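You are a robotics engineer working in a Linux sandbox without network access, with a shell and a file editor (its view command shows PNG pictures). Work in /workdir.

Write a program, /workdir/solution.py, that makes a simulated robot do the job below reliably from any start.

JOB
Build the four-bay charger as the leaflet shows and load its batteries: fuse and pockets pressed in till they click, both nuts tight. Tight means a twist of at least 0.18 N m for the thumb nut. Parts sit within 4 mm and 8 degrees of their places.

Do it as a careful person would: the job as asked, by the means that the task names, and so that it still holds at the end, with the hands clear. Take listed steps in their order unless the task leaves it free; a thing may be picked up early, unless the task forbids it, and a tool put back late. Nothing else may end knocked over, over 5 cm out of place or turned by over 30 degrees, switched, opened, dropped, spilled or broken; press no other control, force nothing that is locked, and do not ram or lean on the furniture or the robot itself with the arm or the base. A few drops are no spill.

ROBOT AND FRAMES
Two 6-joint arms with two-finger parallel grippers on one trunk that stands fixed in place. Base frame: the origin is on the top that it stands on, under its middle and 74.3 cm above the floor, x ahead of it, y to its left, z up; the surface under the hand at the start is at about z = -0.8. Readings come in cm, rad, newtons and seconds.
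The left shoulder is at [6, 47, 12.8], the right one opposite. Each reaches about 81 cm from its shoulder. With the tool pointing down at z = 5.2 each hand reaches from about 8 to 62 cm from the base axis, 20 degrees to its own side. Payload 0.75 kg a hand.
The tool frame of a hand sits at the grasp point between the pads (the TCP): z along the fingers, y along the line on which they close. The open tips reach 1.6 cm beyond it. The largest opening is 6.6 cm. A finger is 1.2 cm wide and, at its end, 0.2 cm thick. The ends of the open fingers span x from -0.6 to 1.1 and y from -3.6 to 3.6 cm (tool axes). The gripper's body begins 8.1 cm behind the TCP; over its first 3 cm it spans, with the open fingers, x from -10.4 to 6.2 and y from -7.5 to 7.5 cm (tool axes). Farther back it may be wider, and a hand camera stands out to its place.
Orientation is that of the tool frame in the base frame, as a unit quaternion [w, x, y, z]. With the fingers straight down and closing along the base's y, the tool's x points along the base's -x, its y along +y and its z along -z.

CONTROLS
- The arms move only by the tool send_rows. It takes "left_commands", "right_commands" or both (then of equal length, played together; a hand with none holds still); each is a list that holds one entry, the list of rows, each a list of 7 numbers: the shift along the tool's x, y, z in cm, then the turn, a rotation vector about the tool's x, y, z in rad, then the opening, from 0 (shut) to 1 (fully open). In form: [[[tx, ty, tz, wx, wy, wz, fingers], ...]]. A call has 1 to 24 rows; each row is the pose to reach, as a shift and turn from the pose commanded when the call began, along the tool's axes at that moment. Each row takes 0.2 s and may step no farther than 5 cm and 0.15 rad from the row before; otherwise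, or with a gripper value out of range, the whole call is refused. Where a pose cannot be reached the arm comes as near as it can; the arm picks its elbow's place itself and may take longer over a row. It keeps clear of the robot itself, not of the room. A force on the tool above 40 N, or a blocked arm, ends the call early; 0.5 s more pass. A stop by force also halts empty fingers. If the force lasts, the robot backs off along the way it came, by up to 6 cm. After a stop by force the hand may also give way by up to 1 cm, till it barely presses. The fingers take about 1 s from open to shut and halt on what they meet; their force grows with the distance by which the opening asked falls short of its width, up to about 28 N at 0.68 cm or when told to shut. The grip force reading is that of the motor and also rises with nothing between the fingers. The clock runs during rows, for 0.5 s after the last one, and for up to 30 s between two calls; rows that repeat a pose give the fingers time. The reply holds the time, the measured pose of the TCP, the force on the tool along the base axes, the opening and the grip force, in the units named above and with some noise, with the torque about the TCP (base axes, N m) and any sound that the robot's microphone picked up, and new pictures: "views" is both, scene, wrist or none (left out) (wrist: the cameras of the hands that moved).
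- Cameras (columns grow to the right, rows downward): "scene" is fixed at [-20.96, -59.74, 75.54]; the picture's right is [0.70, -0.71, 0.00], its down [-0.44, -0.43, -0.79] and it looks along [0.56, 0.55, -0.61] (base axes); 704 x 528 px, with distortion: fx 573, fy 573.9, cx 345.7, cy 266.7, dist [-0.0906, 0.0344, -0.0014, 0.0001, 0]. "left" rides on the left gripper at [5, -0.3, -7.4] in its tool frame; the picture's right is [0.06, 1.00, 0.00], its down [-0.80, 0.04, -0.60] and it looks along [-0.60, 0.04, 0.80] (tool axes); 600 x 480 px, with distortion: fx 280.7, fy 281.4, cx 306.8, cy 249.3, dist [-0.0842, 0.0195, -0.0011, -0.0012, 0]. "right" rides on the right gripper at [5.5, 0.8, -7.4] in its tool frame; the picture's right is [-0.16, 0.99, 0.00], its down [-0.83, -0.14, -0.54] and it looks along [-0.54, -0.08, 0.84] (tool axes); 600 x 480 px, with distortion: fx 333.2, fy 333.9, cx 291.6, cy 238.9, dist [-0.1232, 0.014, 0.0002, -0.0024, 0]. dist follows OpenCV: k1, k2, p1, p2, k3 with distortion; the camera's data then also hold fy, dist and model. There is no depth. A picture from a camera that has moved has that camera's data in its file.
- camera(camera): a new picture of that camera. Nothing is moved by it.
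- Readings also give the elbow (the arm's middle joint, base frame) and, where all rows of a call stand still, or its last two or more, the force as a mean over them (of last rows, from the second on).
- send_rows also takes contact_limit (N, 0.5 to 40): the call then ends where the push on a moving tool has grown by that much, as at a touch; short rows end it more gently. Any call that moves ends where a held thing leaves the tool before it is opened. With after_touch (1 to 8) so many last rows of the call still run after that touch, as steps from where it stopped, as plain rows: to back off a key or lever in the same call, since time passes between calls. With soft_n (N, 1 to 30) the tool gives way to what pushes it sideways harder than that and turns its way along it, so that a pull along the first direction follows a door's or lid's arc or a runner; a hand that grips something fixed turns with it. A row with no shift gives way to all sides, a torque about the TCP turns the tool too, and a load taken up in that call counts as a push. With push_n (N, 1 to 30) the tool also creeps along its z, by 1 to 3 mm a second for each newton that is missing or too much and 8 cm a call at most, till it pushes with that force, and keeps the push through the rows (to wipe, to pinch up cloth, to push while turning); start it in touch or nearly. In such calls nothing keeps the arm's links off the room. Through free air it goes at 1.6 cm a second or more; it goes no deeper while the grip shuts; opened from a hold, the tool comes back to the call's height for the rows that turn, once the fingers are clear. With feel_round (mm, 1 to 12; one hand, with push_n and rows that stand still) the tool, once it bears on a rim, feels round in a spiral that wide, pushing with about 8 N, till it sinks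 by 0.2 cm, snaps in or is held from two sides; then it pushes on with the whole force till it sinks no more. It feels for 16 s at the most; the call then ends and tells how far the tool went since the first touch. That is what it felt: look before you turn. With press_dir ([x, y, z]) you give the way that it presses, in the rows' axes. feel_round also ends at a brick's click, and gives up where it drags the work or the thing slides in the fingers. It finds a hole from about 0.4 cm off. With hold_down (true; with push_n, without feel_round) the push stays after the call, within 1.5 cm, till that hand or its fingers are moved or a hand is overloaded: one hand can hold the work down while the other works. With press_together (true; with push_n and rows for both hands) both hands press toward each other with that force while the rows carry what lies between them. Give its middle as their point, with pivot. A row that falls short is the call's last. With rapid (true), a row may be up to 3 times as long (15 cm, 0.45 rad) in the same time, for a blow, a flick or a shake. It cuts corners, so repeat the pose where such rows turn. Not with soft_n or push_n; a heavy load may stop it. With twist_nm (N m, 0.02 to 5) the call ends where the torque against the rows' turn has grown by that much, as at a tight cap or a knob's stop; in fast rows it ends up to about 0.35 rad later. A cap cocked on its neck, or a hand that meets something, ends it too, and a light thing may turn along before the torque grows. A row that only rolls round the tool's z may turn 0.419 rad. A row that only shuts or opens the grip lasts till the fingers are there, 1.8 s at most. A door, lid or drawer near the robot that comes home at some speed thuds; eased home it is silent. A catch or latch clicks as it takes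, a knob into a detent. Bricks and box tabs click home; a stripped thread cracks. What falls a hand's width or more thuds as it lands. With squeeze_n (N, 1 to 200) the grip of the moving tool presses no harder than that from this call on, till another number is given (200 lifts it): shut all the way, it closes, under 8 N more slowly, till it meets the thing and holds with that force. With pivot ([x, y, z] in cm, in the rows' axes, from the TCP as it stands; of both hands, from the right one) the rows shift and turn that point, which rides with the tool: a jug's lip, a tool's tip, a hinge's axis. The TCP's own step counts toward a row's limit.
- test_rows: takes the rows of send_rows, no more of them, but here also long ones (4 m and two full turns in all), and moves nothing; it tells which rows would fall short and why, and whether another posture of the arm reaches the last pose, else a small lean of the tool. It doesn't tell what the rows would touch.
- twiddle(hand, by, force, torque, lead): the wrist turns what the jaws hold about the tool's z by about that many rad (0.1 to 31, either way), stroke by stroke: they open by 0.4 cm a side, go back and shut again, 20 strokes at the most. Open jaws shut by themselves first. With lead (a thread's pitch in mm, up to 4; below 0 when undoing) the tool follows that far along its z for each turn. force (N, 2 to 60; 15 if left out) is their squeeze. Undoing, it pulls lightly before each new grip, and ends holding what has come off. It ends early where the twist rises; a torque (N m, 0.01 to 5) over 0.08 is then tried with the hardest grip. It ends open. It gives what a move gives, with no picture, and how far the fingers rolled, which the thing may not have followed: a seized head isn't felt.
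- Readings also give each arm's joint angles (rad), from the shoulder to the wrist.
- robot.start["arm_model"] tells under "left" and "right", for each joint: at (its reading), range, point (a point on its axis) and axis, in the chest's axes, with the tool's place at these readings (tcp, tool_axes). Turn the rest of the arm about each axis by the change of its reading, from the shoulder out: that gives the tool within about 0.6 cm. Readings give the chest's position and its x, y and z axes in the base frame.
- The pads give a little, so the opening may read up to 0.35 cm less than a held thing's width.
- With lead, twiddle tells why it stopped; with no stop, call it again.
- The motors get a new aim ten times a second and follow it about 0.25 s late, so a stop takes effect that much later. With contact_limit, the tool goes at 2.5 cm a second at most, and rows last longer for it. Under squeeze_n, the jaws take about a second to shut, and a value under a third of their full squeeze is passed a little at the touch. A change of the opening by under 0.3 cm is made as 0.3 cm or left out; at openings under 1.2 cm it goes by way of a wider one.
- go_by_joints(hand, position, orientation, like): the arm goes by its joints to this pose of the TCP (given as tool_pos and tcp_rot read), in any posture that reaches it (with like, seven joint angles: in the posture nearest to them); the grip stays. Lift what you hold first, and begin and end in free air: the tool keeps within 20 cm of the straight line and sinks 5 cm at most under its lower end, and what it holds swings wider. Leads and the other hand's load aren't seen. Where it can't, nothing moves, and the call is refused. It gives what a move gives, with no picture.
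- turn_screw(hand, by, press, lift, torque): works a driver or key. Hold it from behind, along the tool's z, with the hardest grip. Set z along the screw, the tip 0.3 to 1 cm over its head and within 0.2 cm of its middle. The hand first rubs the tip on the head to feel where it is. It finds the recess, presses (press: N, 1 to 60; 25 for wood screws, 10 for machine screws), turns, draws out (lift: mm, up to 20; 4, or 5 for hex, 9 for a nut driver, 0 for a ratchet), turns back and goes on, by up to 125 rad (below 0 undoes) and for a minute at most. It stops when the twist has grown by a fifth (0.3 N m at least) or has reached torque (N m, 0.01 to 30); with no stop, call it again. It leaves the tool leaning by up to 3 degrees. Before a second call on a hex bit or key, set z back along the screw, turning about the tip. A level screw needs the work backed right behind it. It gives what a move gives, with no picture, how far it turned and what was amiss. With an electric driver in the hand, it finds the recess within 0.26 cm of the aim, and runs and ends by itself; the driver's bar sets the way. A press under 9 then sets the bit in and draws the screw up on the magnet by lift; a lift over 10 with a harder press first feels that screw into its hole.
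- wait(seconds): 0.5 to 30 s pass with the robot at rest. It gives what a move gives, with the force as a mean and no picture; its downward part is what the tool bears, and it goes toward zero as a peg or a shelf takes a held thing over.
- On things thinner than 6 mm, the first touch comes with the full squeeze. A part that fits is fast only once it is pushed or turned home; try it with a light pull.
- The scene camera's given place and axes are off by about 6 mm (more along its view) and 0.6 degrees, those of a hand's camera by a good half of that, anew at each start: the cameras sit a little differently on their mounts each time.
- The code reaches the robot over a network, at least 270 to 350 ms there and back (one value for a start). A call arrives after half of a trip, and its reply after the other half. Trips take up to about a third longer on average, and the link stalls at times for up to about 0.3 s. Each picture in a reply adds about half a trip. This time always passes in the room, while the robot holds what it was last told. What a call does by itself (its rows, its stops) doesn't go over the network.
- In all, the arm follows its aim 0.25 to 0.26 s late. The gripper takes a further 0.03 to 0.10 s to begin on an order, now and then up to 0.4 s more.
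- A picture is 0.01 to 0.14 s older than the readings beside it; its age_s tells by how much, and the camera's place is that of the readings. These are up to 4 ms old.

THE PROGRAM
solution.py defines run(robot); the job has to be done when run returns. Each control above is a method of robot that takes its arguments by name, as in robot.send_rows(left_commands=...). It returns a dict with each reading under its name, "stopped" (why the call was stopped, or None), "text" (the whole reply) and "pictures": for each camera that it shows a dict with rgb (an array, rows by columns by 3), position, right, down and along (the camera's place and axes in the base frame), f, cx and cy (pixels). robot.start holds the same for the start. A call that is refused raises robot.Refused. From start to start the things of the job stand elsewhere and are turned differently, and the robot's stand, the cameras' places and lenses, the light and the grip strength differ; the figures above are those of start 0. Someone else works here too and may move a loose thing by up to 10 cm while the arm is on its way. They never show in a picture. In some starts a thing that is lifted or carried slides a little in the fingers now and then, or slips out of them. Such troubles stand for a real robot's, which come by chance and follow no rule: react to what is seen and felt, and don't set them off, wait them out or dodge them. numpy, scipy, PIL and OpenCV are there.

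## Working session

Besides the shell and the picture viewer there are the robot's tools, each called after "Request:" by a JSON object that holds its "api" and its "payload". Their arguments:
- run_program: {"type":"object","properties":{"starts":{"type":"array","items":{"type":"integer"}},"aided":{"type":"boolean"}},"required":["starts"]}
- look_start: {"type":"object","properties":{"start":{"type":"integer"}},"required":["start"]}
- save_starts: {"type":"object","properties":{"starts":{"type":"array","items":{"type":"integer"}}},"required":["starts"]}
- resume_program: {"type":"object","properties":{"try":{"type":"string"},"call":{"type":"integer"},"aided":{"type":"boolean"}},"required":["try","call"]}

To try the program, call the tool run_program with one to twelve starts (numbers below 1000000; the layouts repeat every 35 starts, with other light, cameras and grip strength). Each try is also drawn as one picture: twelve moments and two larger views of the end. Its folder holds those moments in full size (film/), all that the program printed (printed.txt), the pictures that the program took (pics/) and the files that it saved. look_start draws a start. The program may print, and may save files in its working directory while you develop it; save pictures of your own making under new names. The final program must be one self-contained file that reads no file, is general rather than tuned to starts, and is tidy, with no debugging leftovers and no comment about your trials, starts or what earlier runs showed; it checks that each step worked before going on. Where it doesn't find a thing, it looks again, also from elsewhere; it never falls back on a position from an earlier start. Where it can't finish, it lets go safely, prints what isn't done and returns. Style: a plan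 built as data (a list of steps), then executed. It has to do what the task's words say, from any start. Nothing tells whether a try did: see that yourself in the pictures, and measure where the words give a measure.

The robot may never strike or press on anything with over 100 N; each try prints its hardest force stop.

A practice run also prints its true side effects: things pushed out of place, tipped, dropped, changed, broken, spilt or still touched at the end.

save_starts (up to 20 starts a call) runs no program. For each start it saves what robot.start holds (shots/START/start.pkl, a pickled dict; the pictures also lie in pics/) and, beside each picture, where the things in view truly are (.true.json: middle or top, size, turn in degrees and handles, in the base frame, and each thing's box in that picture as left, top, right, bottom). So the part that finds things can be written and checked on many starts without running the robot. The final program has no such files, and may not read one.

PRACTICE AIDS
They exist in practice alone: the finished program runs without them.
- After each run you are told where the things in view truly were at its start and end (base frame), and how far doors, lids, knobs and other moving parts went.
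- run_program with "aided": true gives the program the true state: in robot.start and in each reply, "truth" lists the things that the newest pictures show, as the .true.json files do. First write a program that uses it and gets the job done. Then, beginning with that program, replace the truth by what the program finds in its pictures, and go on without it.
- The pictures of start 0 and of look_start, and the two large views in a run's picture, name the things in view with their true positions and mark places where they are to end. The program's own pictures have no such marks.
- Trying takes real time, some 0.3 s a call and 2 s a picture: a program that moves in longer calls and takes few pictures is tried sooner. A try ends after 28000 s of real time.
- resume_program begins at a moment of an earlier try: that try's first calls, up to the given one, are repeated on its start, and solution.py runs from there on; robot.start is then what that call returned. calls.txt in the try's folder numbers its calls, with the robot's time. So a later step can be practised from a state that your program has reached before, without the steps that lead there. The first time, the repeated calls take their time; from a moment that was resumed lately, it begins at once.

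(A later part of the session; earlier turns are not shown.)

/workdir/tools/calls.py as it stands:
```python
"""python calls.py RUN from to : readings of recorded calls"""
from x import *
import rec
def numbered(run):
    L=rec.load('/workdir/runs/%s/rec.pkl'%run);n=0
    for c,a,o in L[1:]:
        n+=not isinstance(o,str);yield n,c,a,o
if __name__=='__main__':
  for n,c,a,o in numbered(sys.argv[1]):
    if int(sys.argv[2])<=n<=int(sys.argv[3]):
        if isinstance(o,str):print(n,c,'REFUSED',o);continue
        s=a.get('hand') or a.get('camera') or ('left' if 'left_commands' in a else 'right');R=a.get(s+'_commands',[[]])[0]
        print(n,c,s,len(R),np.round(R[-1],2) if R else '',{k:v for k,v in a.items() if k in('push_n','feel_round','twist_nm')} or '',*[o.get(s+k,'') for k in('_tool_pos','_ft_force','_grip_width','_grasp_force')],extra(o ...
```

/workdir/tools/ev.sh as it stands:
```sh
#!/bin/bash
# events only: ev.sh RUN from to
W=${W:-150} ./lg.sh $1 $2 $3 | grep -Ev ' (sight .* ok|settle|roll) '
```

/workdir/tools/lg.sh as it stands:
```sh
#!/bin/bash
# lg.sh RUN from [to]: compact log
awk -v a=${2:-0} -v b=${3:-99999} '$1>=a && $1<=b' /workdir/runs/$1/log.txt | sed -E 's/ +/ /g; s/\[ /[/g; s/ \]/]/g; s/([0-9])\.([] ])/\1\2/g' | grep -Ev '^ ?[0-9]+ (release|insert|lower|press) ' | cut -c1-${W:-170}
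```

```bash
cd /workdir/tools; W=130 ./ev.sh 044_start43 330 475; python calls.py 044_start43 418 434 | cut -c1-260 | grep -v camera
```

```text
 332 check [0.4 0.1 2.7 -0.7 -0.6 0] F[0 1 -4] w5.83
 332 STEP 7
 332 CARRY fuse right via [28 5] from [27 -44] tilt 7 8 w3.23 cost 28.8
 332 CARRY fuse right via [25 -35] from [27 -44] tilt 0 0 w3.23 cost 9.3
 342 !! The fuse: the fingers did not get hold of it.
 362 search 0.78 [26 -45 -0] [1 0 0] T[1 3 3] t90 | 0.78 [26 -45 -0] [-1 -0 -0] T[1 3 3] t90
 362 CARRY fuse right via [28 -29] from [27 -43] tilt 1 0 w3.23 cost 9.0
 369 !! The fuse: the fingers did not get hold of it.
 386 search 0.78 [27 -43 -0] [1 0 0] T[2 3 1] t90 | 0.78 [27 -43 -0] [1 0 0] T[2 3 1] t90
 386 CARRY fuse right via [25 -30] from [27 -42] tilt 0 0 w3.23 cost 9.0
 393 grasp [0.8 0 0.6 0 0.1 0] w3.13
 402 dip 0.25 [0.6 1.7 0 0.2 0 -0.3] F[-2 -1 18] w3.13
 405 CARRY fuse right final from [25 -30] tilt 45 46 w2.77 cost 6.2
 410 dip 0.12 
 412 grasp [0.2 -0 -1.6 -0 -0.1 0] w2.67
 420 >> send_rows left hand out of reach, approached as far as the arm can: row 1 (row 1: the arm would meet the other arm; short 
 420 !! One view is left out: the left arm does not get there.
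 426 dip 1.87 [0.2 -0.5 9.1 -0.1 0 -0] F[-1 -1 4] w2.67
 427 dip 0.35 0.08 [-1.3 0.8 1.7 0.8 0.7 0.2] F[0 -1 1] w2.67
 432 >> send_rows right hand out of reach, approached as far as the arm can: row 5 (row 5: the arm would meet the other arm; short
 432 !! The fuse: the right arm does not get there.
 433 >> send_rows right hand out of reach, approached as far as the arm can: row 1 (row 1: the arm would meet the other arm; short
 433 !! The fuse: the right arm does not get there.
 434 >> send_rows right hand out of reach, approached as far as the arm can: row 1 (row 1: the arm would meet the other arm; short
 434 !! The fuse: the right arm does not get there.
 435 >> send_rows right hand out of reach, approached as far as the arm can: row 1 (row 1: the arm would meet the other arm; short
 435 !! The fuse: the right arm does not get there.
 436 >> send_rows right hand out of reach, approached as far as the arm can: row 1 (row 1: the arm would meet the other arm; short
 436 !! The fuse: the right arm does not get there.
 437 >> send_rows right hand out of reach, approached as far as the arm can: row 1 (row 1: the arm would meet the other arm; short
 437 !! The fuse: the right arm does not get there.
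 438 >> send_rows right hand out of reach, approached as far as the arm can: row 1 (row 1: the arm would meet the other arm; short
 438 !! The fuse: the right arm does not get there.
 439 >> send_rows right hand out of reach, approached as far as the arm can: row 1 (row 1: the arm would meet the other arm; short
 439 !! The fuse: the right arm does not get there.
 440 >> send_rows right hand out of reach, approached as far as the arm can: row 1 (row 1: the arm would meet the other arm; short
 440 !! The fuse: the right arm does not get there.
 441 >> send_rows right hand out of reach, approached as far as the arm can: row 1 (row 1: the arm would meet the other arm; short
 441 !! The fuse: the right arm does not get there.
 442 >> send_rows right hand out of reach, approached as far as the arm can: row 1 (row 1: the arm would meet the other arm; short
 442 !! The fuse: the right arm does not get there.
 443 >> send_rows right hand out of reach, approached as far as the arm can: row 1 (row 1: the arm would meet the other arm; short
 443 !! The fuse: the right arm does not get there.
 444 >> send_rows right hand out of reach, approached as far as the arm can: row 1 (row 1: the arm would meet the other arm; short
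 444 !! The fuse: the right arm does not get there.
 444 !! The fuse: the fuse could not be fitted.
 445 >> send_rows right hand out of reach, approached as far as the arm can: row 1 (row 1: the arm would meet the other arm; short
 445 !! The fuse: the right arm does not get there.
 446 >> send_rows right hand out of reach, approached as far as the arm can: row 1 (row 1: the arm would meet the other arm; short
 446 !! The fuse: the right arm does not get there.
 447 >> send_rows right hand out of reach, approached as far as the arm can: row 1 (row 1: the arm would meet the other arm; short
 447 !! The fuse: the right arm does not get there.
 448 >> send_rows right hand out of reach, approached as far as the arm can: row 1 (row 1: the arm would meet the other arm; short
 448 !! The fuse: the right arm does not get there.
 449 >> send_rows right hand out of reach, approached as far as the arm can: row 1 (row 1: the arm would meet the other arm; short
 449 !! The fuse: the right arm does not get there.
 450 >> send_rows right hand out of reach, approached as far as the arm can: row 1 (row 1: the arm would meet the other arm; short
 450 !! The fuse: the right arm does not get there.
 451 >> send_rows right hand out of reach, approached as far as the arm can: row 1 (row 1: the arm would meet the other arm; short
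 451 !! The fuse: the right arm does not get there.
 452 >> send_rows right hand out of reach, approached as far as the arm can: row 1 (row 1: the arm would meet the other arm; short
 452 !! The fuse: the right arm does not get there.
 453 >> send_rows right hand out of reach, approached as far as the arm can: row 1 (row 1: the arm would meet the other arm; short
 453 !! The fuse: the right arm does not get there.
 454 >> send_rows right hand out of reach, approached as far as the arm can: row 1 (row 1: the arm would meet the other arm; short
 454 !! The fuse: the right arm does not get there.
 455 >> send_rows right hand out of reach, approached as far as the arm can: row 1 (row 1: the arm would meet the other arm; short
 455 !! The fuse: the right arm does not get there.
 456 >> send_rows right hand out of reach, approached as far as the arm can: row 1 (row 1: the arm would meet the other arm; short
 456 !! The fuse: the right arm does not get there.
 457 >> send_rows right hand out of reach, approached as far as the arm can: row 1 (row 1: the arm would meet the other arm; short
 457 !! The fuse: the right arm does not get there.
 458 >> send_rows right hand out of reach, approached as far as the arm can: row 1 (row 1: the arm would meet the other arm; short
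 458 !! The fuse: the right arm does not get there.
 459 >> send_rows right hand out of reach, approached as far as the arm can: row 1 (row 1: the arm would meet the other arm; short
 459 !! The fuse: the right arm does not get there.
 460 >> send_rows right hand out of reach, approached as far as the arm can: row 1 (row 1: the arm would meet the other arm; short
 460 !! The fuse: the right arm does not get there.
 461 >> send_rows right hand out of reach, approached as far as the arm can: row 1 (row 1: the arm would meet the other arm; short
 461 !! The fuse: the right arm does not get there.
 461 STEP 8
 461 CARRY cover left final from [46 25] tilt 7 7 w1.18 cost 3.7
 462 >> send_rows right hand out of reach, approached as far as the arm can: row 1 (row 1: the arm would meet the other arm; short
 462 !! The cover: the right arm does not get there.
 462 CARRY cover left final from [46 25] tilt 8 7 w1.18 cost 3.7
 463 >> send_rows right hand out of reach, approached as far as the arm can: row 1 (row 1: the arm would meet the other arm; short
 463 !! The cover: the right arm does not get there.
 463 CARRY cover left final from [46 25] tilt 7 7 w1.18 cost 3.6
 464 >> send_rows right hand out of reach, approached as far as the arm can: row 1 (row 1: the arm would meet the other arm; short
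 464 !! The cover: the right arm does not get there.
 464 CARRY cover left final from [46 25] tilt 8 7 w1.18 cost 3.6
 465 >> send_rows right hand out of reach, approached as far as the arm can: row 1 (row 1: the arm would meet the other arm; short
 465 !! The cover: the right arm does not get there.
 465 CARRY cover left final from [46 25] tilt 7 7 w1.18 cost 3.6
 466 >> send_rows right hand out of reach, approached as far as the arm can: row 1 (row 1: the arm would meet the other arm; short
 466 !! The cover: the right arm does not get there.
 466 CARRY cover left final from [46 25] tilt 8 7 w1.18 cost 3.6
 467 >> send_rows right hand out of reach, approached as far as the arm can: row 1 (row 1: the arm would meet the other arm; short
 467 !! The cover: the right arm does not get there.
 467 CARRY cover left final from [46 25] tilt 7 7 w1.18 cost 3.6
 468 >> send_rows right hand out of reach, approached as far as the arm can: row 1 (row 1: the arm would meet the other arm; short
 468 !! The cover: the right arm does not get there.
 468 CARRY cover left final from [46 25] tilt 8 7 w1.18 cost 3.6
 469 >> send_rows right hand out of reach, approached as far as the arm can: row 1 (row 1: the arm would meet the other arm; short
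 469 !! The cover: the right arm does not get there.
 469 CARRY cover left final from [46 25] tilt 7 7 w1.18 cost 3.5
 470 >> send_rows right hand out of reach, approached as far as the arm can: row 1 (row 1: the arm would meet the other arm; short
 470 !! The cover: the right arm does not get there.
419 send_rows left 24 [ -7.96 -52.33   6.93   0.29  -0.54   0.2    1.  ]  [35.45, -7.51, 22.45] [-2.2, 7.8, -1.7] 6.56 0.1 
420 send_rows left 6 [  7.9  -15.    -1.54   0.21  -0.08   0.03   1.  ]  [35.53, -7.71, 22.55] [-2.8, 7.4, -1.0] 6.56 0.0 left hand out of reach, approached as far as the arm can: row 1 (row 1: the arm would meet the other arm; short by 3.1 cm and 0.035 rad)
421 send_rows right 4 [ 1.63 -0.03  1.64 -0.01 -0.03 -0.    0.  ]  [42.31, -26.8, 5.28] [-0.7, -1.1, 1.7] 2.67 30.1 
422 send_rows right 9 [-0.47  0.2  -0.54 -0.    0.01  0.01  0.  ]  [42.33, -26.91, 5.21] [2.8, 3.3, -1.4] 2.67 30.2 
424 send_rows right 9 [ 0.04 -0.02 -0.09  0.01 -0.05 -0.    0.  ]  [42.3, -26.67, 5.82] [0.8, 0.5, 1.2] 2.67 29.8 
425 send_rows right 9 [-0.03  0.06  0.04 -0.    0.    0.    0.  ]  [42.4, -26.73, 5.87] [0.9, 1.1, 0.1] 2.67 30.0 
426 send_rows right 9 [ 1.33 -0.32  1.38  0.02 -0.03 -0.03  0.  ]  [42.24, -26.92, 4.32] [-0.9, -1.0, 4.2] 2.67 30.4 
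427 send_rows right 24 [ 0.26 -0.06  0.26  0.   -0.01 -0.01  0.  ]  [42.15, -27.02, 3.57] [-0.4, -1.2, 0.7] 2.67 30.1 
429 send_rows right 2 [-0.38  0.12 -0.37 -0.03  0.02  0.01  0.  ]  [42.21, -27.16, 3.41] [6.8, 5.5, -2.3] 2.67 29.8 
430 send_rows right 1 [ 0.15  0.06  0.27  0.01 -0.   -0.01  0.  ]  [42.22, -27.16, 3.42] [-1.2, 0.0, -1.5] 2.67 29.8 
431 send_rows right 2 [0.   0.   0.   0.   0.   0.   0.72]  [42.21, -27.16, 3.41] [2.1, 2.4, -1.1] 4.78 0.0 
432 send_rows right 6 [ 0.19  0.09 -4.84  0.   -0.01  0.    0.72]  [42.31, -24.5, 5.53] [-5.4, -6.1, 1.3] 4.78 0.0 right hand out of reach, approached as far as the arm can: row 5 (row 5: the arm would meet the other arm; short by 0.7 cm and 0.0 rad)
433 send_rows right 9 [-5.44  0.05 -4.13 -0.    0.01  0.02  0.72]  [42.31, -24.5, 5.53] [-4.9, -6.3, 1.3] 4.78 0.0 right hand out of reach, approached as far as the arm can: row 1 (row 1: the arm would meet the other arm; short by 1.5 cm and 0.017 rad)
434 send_rows right 9 [-5.44  0.05 -4.13 -0.    0.01  0.02  0.72]  [42.31, -24.5, 5.53] [-5.2, -7.2, 1.0] 4.78 0.1 right hand out of reach, approached as far as the arm can: row 1 (row 1: the arm would meet the other arm; short by 1.6 cm and 0.017 rad)
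```

```bash
cd /workdir; ls; wc -l src/*.py; ls runs | tail -12
```

```text
pics
runs
shots
solution.py
src
start0
tmp
tools
   207 src/a_geometry.py
   155 src/b_models.py
   302 src/c_vision.py
    84 src/d_chain.py
   149 src/e_belief.py
    92 src/f_clutter.py
   398 src/g_arm.py
    91 src/h_views.py
   242 src/i_detect.py
   111 src/i_hunt.py
   251 src/j_world.py
   185 src/k_grips.py
   110 src/l_survey.py
   452 src/m_work.py
    25 src/n_run.py
  2854 total
041_start38
041_start39
042_start16
043_start18
044_start40
044_start41
044_start42
044_start43
044_start44
044_start45
044_start49
044_start53
```

```bash
cd /workdir; cat src/m_work.py
```

```text
# --------------------------------------------------------------------------
# The plan, and fitting one part
# --------------------------------------------------------------------------

@dataclass(frozen=True)
class Step:
    """One part: its kind, what it goes onto, its seat there, the seat's depth, and how it is made fast."""
    kind: Kind
    base: Kind
    seat: tuple
    depth: float
    fastening: str = "lower"
    approach: float = 2.5    # cm above the rim from which it comes straight down
    which: int = 0           # which one of the bases of that kind
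    lean: float = 6.0        # degrees by which it may lean in its seat
    stand: "Step" = None     # where it can be stood for a new grip, if it cannot stand on the bench


PLAN = [
    *(Step(CARD, CHASSIS, (*seat, PLATE), 0.97) for seat in CARD_SEATS),
    Step(SUPPLY, CHASSIS, (*SUPPLY_SEAT, PLATE), 0.76),
    Step(CAPACITOR, CHASSIS, (*CAPACITOR_SEAT, PLATE), 0.89),
    Step(FAN, CHASSIS, (*FAN_SEAT, PLATE), 0.96),
    Step(FUSE, CHASSIS, (*FUSE_SEAT, PLATE), 1.17, "press", stand=Step(FUSE, HOLDER, (0, 0, RACK_FLOOR), 1.0, lean=18)),
    Step(COVER, CHASSIS, (0, 0, PLATE), 1.3, approach=7.5),
    *(Step(NUT, STUD, (0, 0, 0), 1.3, "screw", 3.8, which) for which in range(len(STUDS))),
    *(Step(POCKET, COVER, (*bay, COVER_TOP - POCKET_FOOT), POCKET_FOOT, "press") for bay in BAYS),
    *(Step(PACK, COVER, (*bay, COVER_TOP - POCKET_FOOT + POCKET_FLOOR), 2.17) for bay in BAYS),
]


class Fitting:
    """Carries out one step of the plan."""

    TRIES = 30
    UPRIGHT = 18 * DEG
    TIGHT = 0.3    # N m on a nut; the job's 0.18 and a margin for the friction in the reading
    THREAD = 20    # rad that a nut turns at the least from the stud's tip to its seat
    PLAY = spread((0.1, 0.04, 0.1), (1, 2, 1))      # how a thing may sit in the fingers that have just shut on it
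    SLIDE = spread((0.15, 0.01, 0.15), (0.3, 3, 0.3))     # how it may have slid there since the last look
    NUDGE = spread((0.15, 0.15, 0), (0, 0, 0.7))    # how the work may have slid on the bench

    def __init__(self, lookout, step):
        self.lookout, self.world, self.rig, self.step = lookout, lookout.world, lookout.rig, step
        self.base = self.world.present(step.base)[step.which]
        self.thing = self.move = self.arm = self.watcher = self.doubted = None
        self.shunned, self.clicks, self.work_lost, self.setbacks, self.spun = [], self.rig.clicks, False, 0, 0.0

    # ---- where things are

    @property
    def seat(self):
        return self.base.pose @ pose(np.array(self.step.seat) * self.rig.belief.size)

    @property
    def rim(self):
        return self.step.depth * self.rig.belief.size

    @property
    def target(self):
        return self.seat if self.move.final else self.move.target

    @property
    def height(self):
        return self.thing.pose[2, 3] - self.target[2, 3]

    @property
    def foot(self):
        """The middle of the held thing's underside, in the tool's frame."""
        return self.thing.frame.local.value[:3, 3]

    @property
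    def heel(self):
        """How far above the seat the highest point of the thing's underside is."""
        shell = self.thing.kind.shell
        return self.thing.body.points(shell[shell[:, 2] < 0.01])[:, 2].max() - self.seat[2, 3]

    @property
    def straight(self):
        return angle(self.thing.pose[:3, 2], Z) < self.step.lean * DEG

    @property
    def entered(self):
        offset = between(nearest_twin(self.thing, self.seat), self.thing.pose)
        return (norm(offset[:2]) < min(0.2 * self.thing.body.radius, 0.6) and -1 < offset[2] < self.rim - 0.17
                and norm(offset[3:]) < 30 * DEG)

    @property
    def seated(self):
        return norm(between(self.seat, self.thing.pose)[:3]) < 0.3 and self.straight and self.heel < 0.45

    @property
    def work(self):
        return self.world.work if self.base.fitted else self.base

    @property
    def footing(self):
        """The frame by which the work stands on the bench."""
        return (self.world.chassis if self.base.fitted else self.base).frame

    @property
    def loose(self):
        return [thing for thing in self.world.present(self.step.kind) if not thing.fitted]

    @property
    def steepest(self):
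        """How far the fingers may lean at the seat: a nut is turned, and a started part pressed home, from above."""
        if self.step.fastening == "screw":
            return 4 * DEG
        return self.UPRIGHT if self.step.fastening == "press" and self.thing and self.entered else STEEPEST

    def above(self, height):
        """The tool's pose at which the held thing is so far above its target."""
        return shifted(self.target, height * Z) @ inverse(self.thing.frame.local.value)

    def opening_at(self, tool):
        """The opening that leaves the fingers most room between the thing and its neighbours."""
        clutter = self.world.clutter(but=self.thing)
        openings = np.minimum(self.move.width + np.array([2.0, 1.6, 1.2, 0.9, 0.7]), FULL_OPENING)
        return max(openings, key=lambda opening: round(min(
            (opening - self.move.width) / 2, clutter.gaps(placed_balls(tool, self.arm.hand_balls(opening))).min()), 1))

    def views(self):
        return [arm.look() for arm in (self.watcher, self.arm) if arm]

    def sees(self, views, thing, leniency=0.0):
        """In how many of the views the thing is found where it should be; the cover's edges are faint."""
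        least, fewest = {COVER: (0.33, 25), STUD: (0.55, 10), NUT: (0.42, 12)}.get(thing.kind, (0.42, 25))
        return sum(bool(self.world.sight(view, thing, least - leniency, fewest)) for view in views)

    def sees_load(self, views, slid=1.0):
        for wider, leniency in ((slid, 0.0), (9, 0.09)):
            self.thing.frame.loosen(wider * self.SLIDE, self.arm.tool.pose @ pose(PINCH))
            if self.sees(views, self.thing, leniency):
                return True
        return False

    def look_at_load(self, views, slid=1.0):
        if not self.sees_load(views, slid):
            raise Trouble("it is not to be seen in the fingers")

    def look_at_work(self, views):
        self.work_lost = not self.sees(views[::-1], self.work) and self.step.kind is not COVER
        if self.work_lost:
            raise Trouble("the work is not where it was")
        if self.base.kind is STUD and self.arm.held:
            self.sees(views, self.base)

    def look_at_both(self, slid=1.0):
        views = self.views()
        self.look_at_work(views)
        self.look_at_load(views, slid)

    def call_watcher(self):
        """Has the other hand look on from the side, from where a thing's height and lean show best."""
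        arm, other, seated = self.arm, self.rig.other(self.arm), self.above(0)
        reserved = [arm.balls(arm.angles_for(tool)) + (0, 0, 0, 2)
                    for tool in (arm.tool.pose, seated, seated @ pose(-BACK_OFF * Z))]
        views = self.lookout.look_across(other, self.thing, 1, reserved)
        self.thing.frame.loosen(self.SLIDE, arm.tool.pose @ pose(PINCH))
        self.sees(views, self.work)
        self.watcher = other if self.sees(views, self.thing) else None
        if self.step.kind is PACK and self.watcher and not self.world.read_marks(self.thing, views):
            raise Trouble("it is the wrong way round")

    # ---- the parts of a carry

    def grasp(self):
        arm, thing, move = self.arm, self.thing, self.move
        arm.opening = self.opening_at(thing.pose @ move.grip)
        self.lookout.go(arm, arm.angles_for(thing.pose @ move.grip @ pose(-BACK_OFF * Z)))
        views = [arm.look()]
        if not self.sees(views, thing):
            self.world.lose(thing)
            raise Trouble("it is not where it was")
        if self.setbacks and thing.kind.round and not self.entered and not self.world.read_marks(thing, views):
            raise Trouble("it is upside down")
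        for neighbour in self.loose:
            if 0 < norm(neighbour.body.middle - thing.body.middle) < 3.2:
                self.sees(views, neighbour)
        tool = thing.pose @ move.grip
        arm.opening = self.opening_at(tool)
        near = tool @ pose(-0.6 * BACK_OFF * Z)
        arm.glide(near)
        arm.settle(arm.angles_for(near), PINCH, (arm.opening - move.width) / 8)
        arm.glide(tool, 0.5)
        if arm.tool.pose[2, 3] > tool[2, 3] + 0.6:
            raise Trouble("the fingers came down on something")
        self.shut_at(tool)
        self.seize()

    def shut_at(self, tool, tolerance=0.12):
        arm, width = self.arm, self.move.width
        short = arm.tool.pose[2, 3] - tool[2, 3]
        if short > tolerance:
            arm.dip(PINCH, short)
        arm.set_opening(0)
        if abs(arm.width + 0.1 - width) > 0.2 + 0.06 * width:
            arm.set_opening(self.opening_at(tool))
            self.world.lose(self.thing)
            raise Trouble("the fingers did not get hold of it")

    def seize(self):
        """The fingers centre the thing and square it up; along their pads it stays as it was."""
        pinch, grip = self.arm.tool.pose @ pose(PINCH), self.move.grip @ pose(PINCH)
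        offset = between(pinch, self.thing.pose @ grip) * (1, 0, 1, 0, 1, 0) + (0, 0, 0, self.move.skew / 2, 0, 0)
        play = self.PLAY + spread(0, self.move.skew / 2 / DEG)
        self.thing.frame.put(self.arm.tool, pinch @ nudge(offset) @ inverse(grip), play, pinch)
        self.arm.held = self.thing

    def lift(self):
        self.arm.glide(shifted(self.arm.tool.pose, 3 * Z), 0.5)
        self.look_at_load(self.views())

    def set_down(self):
        arm = self.arm
        self.lookout.go(arm, arm.angles_for(self.above(3)))
        self.look_at_load(self.views())
        if self.step.kind in (PACK, CARD, FAN):
            self.call_watcher()
        arm.glide(self.above(1.2), 0.5)
        arm.glide(self.above(0), 0.3)
        arm.dip(self.foot, max(self.height, 0) + 0.1)
        if self.height > 0.3:
            arm.dip(self.foot, 0.3)
        if self.height > 0.5:
            raise Trouble("something is in the way where it was to stand")
        self.release(self.rig.belief.table)
        aside = (self.thing.pose - self.target)[:3, 3] * (1, 1, 0)
        self.thing.frame.put(self.rig.belief.table, shifted(self.target, aside), RESTING)

    def insert(self):
        """Lines the thing up over its seat and brings it past the rim."""
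        arm, self.spun = self.arm, 0.0
        self.lookout.go(arm, arm.angles_for(self.above(self.rim + self.step.approach)))
        views = self.views()
        self.look_at_work(views)
        seen = self.sees_load(views)
        self.call_watcher()
        if not (seen or self.watcher):
            raise Trouble("it is not to be seen in the fingers")

        def poise():
            return arm.poised(self.above(self.rim), self.foot, 1.0)

        arm.glide(arm.chain.tool(poise()), 0.5)
        arm.settle(poise(), self.foot, 0.08)
        self.look_at_both(0.1)
        arm.settle(poise(), self.foot, 0.04)
        self.pass_rim()
        self.footing.loosen(self.NUDGE)
        self.look_at_both()
        if not (self.entered and (self.straight or self.heel < self.rim - 0.1)):
            raise Trouble("it came down on the rim")

    def pass_rim(self):
        """Goes down, and stirs where the thing catches.  A nut would tip in the fingers if it were pushed hard."""
        sturdy, before = self.base.kind is not STUD, self.height
        self.arm.dip(self.foot, max(before - self.rim, 0) + sturdy * max(0.4, 0.28 * self.rim))
        for stir in (0.08, 0.13, 0.2):
            if self.height > self.rim - (0.2 if sturdy else 0.35):
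                depth, before = np.clip(before - self.height, 0.12, 0.35), self.height
                self.arm.dip(self.foot, depth, stir)
        if sturdy and not self.entered:
            self.arm.push(8, feel_round=3)

    def lower(self):
        self.arm.glide(self.above(-0.15), 0.3)
        if self.height > 0.2:
            self.arm.dip(self.foot, 0.4, 0.12)
        if self.height > 0.2:
            self.arm.push(10, feel_round=3)
        self.thing.fast = True

    def press(self):
        """Pushes the thing in lightly; with upright fingers, on till it clicks."""
        for force in (18, 30) if angle(self.move.grip[:3, 2], -Z) < self.UPRIGHT else (12,):
            self.arm.push(force)
            self.thing.fast = self.rig.clicks > self.clicks
            if self.thing.fast:
                break

    def regrip(self, roll, point, afresh=False):
        """Takes the nut anew, with the last joint at `roll` and a point of the tool on the nut's axis."""
        arm = self.arm
        arm.set_opening(self.move.width + 1.4)
        if afresh:
            arm.glide(shifted(arm.tool.pose, 2.5 * Z))
        if not arm.aim_known:
            arm.renew_aim()
        arm.roll(roll - arm.joints.true[5], twist_nm=0.25)
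        self.footing.loosen(0.5 * self.NUDGE)
        self.sees([arm.look()], self.work)
        angles = np.append(arm.angles_for(shifted(self.seat @ self.move.grip, 0.1 * Z))[:5], roll)
        tool = arm.chain.tool(angles) @ arm.tool.local.value @ pose(-point)
        arm.glide(tool, 0.5)
        self.shut_at(tool, 0.35)

    def tighten(self, roll):
        """Turns the nut in small steps, past where the pads bite best on its rim; returns the highest twist.
        The hand first goes up, since a fingertip that is caught in the rim feels like a tight nut."""
        arm, pivot, highest = self.arm, PINCH * X, 0.0
        self.regrip(roll, pivot, afresh=True)
        for _ in range(14):
            arm.play([arm.chain.solve(arm.chain.tool(arm.aim) @ pose(pivot) @ turned(0.05 * Z) @ pose(-pivot))])
            highest = max(highest, arm.twist)
            if highest > self.TIGHT or arm.width < self.move.width - 0.3:
                break
        return highest

    def screw(self):
        """Spins the nut down stroke by stroke, and tightens it where it resists."""
        arm, enough = self.arm, self.TIGHT
        self.let_be(self.base.frame)
        self.thing.frame.put(self.base.frame, self.seat, spread((0.03, 0.03, 0.3), 1))
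        first, last = arm.free_rolls(arm.joints.true, self.world.clutter(arm, self.thing))
        for _ in range(int(55 / max(last - first, 0.8)) + 8):
            self.regrip(first, 0 * X)
            resisted = arm.roll(last - first, twist_nm=0.12)["stopped"]
            self.spun += arm.joints.true[5] - first
            if arm.width < self.move.width - 0.5:
                raise Trouble("the fingers slid off it")
            if resisted:
                twist = self.tighten(first)
                self.thing.fast = twist > enough and self.spun > self.THREAD
                if self.thing.fast:
                    break
                enough = max(enough - 0.04 * (twist > 0.15), 0.22)
        self.footing.loosen(self.NUDGE)

    def let_be(self, support):
        """From now on the thing goes with what it stands on."""
        self.thing.frame.attach(support)
        self.arm.held, self.arm.joints.load = None, 0.0

    def release(self, support):
        arm = self.arm
        self.let_be(support)
        arm.relax()
        arm.set_opening(self.opening_at(arm.tool.pose))
        arm.glide(arm.tool.pose @ pose(-BACK_OFF * Z))

    def check(self):
        """A click or a tight thread tells that the thing sits in its seat; else looks, in doubt from several sides."""
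        thing, views, felt = self.thing, self.views(), self.seated
        if thing.fast and self.step.fastening != "lower":
            self.sees(views[::-1], self.work)
            thing.frame.put(self.base.frame, nearest_twin(thing, self.seat), spread(0.05, 0.5))
            thing.fitted = True
            return
        lean = 0.67 * self.step.lean / thing.kind.model.radius
        thing.frame.loosen(spread((0.07, 0.07, 0.2 if self.watcher else 0.07), lean))
        self.look_at_work(views)
        if self.sees(views, thing) < len(views) or thing.fast and not (self.seated and (felt or self.watcher)):
            if not self.lookout.study(thing, [self.seat, thing.pose]):
                self.world.lose(thing)
        thing.fitted = thing.found and thing.fast and self.seated

    # ---- the whole step

    def choose(self):
        """The part that is easiest to bring to the seat, and its next carry; first of all one that could topple."""
        lift, options = self.rim + self.step.approach, []
        loose = sorted(self.loose, key=lambda thing: thing is not self.thing)
        urgent = [thing for thing in loose if self.arm and thing is self.arm.held
                  or norm(thing.body.middle - self.seat[:3, 3]) < thing.body.radius + 3]
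        for thing in urgent[:1] or loose:
            started = thing is self.thing and self.entered
            seats = nearest_twin(thing, self.seat)[None] if started else self.seat @ thing.kind.twins
            move = Planner(self.world, thing, self.shunned).plan(seats, lift, self.steepest)
            if math.isinf(move.cost) and self.setbacks > 1:
                move = Planner(self.world, thing, self.shunned, askew=True).plan(seats, lift, self.steepest)
            options += [(move, thing)] * math.isfinite(move.cost)
            if thing is self.thing and move.cost < Planner.HOPELESS:
                break
        if not options:
            self.doubted = loose[0] if loose and self.setbacks % 3 == 2 else None
            raise Trouble("no grip brings it to its seat" if loose else "it is not to be found")
        self.move, self.thing = min(options, key=lambda option: option[0].cost + 8 * self.world.in_slot(option[1]))
        self.arm = self.move.arm
        if self.move.final:
            twin = inverse(self.move.target) @ self.seat
            self.thing.frame.relabel(twin)
            self.move.grip = inverse(twin) @ self.move.grip

    def carry(self):
        self.watcher = None
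        self.choose()
        stand = self.step.stand
        if self.move.cost > Planner.HOPELESS and stand and self.world.present(stand.base) and not self.arm.held:
            Fitting(self.lookout, stand).run()
            self.thing.fast = self.thing.fitted = False
            return
        if not self.arm.held:
            self.grasp()
            if not (self.move.final and self.entered):
                self.lift()
        if not self.move.final:
            self.set_down()
            return
        if not self.entered:
            self.insert()
        getattr(self, self.step.fastening)()
        self.release(self.base.frame)
        self.check()

    def put_away(self):
        self.watcher, planner = None, Planner(self.world, self.thing)
        self.move = planner.detour(np.full_like(planner.taking, np.inf))
        if np.isinf(self.move.cost):
            raise Trouble(f"there is no place to put the {self.step.kind.name} down")
        self.set_down()

    def recover(self):
        """Gets the hand clear, and finds again whatever has gone astray."""
        arm, thing = self.arm, self.doubted or self.thing
        if arm:
            if arm.held and arm.width < 0.08:
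                self.world.lose(arm.held)
                arm.held = None
            self.work_lost |= norm(arm.tool.pose[:3, 3] - self.footing.pose[:3, 3]) < 16
            arm.rise(self.world.clutter(arm, thing))
        if arm and arm.held:
            if not (self.sees_load([arm.look()]) or self.lookout.study(thing, [thing.pose])):
                print(f"The {thing.kind.name} is felt in the fingers, but not seen.")
        elif self.doubted:
            self.world.lose(thing)
        self.doubted = None
        if self.work_lost and self.base.fitted:
            self.lookout.find_work()
        elif self.work_lost:
            self.footing.loosen(SHOVED)
        self.work_lost = False
        if thing and not thing.found or not self.loose:
            least = max(SURE - 0.03 * self.setbacks, DOUBTFUL - 0.03)
            self.lookout.find(self.step.kind, thing and thing.body.middle, least)

    def run(self):
        """Carries and recovers in turn; each setback makes it trust the map of unknown things a little less."""
        action = self.carry
        for _ in range(self.TRIES):
            self.world.terrain.doubt = min(0.15 * self.setbacks, 1.0)
            try:
                action()
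                action = self.carry
            except FAULTS as trouble:
                print(f"The {self.step.kind.name}: {trouble}.")
                self.shunned += [self.move] * bool(self.move)
                action, self.setbacks = self.recover, self.setbacks + 1
            if self.thing and self.thing.fitted:
                return
        raise Trouble(f"the {self.step.kind.name} could not be fitted")
```

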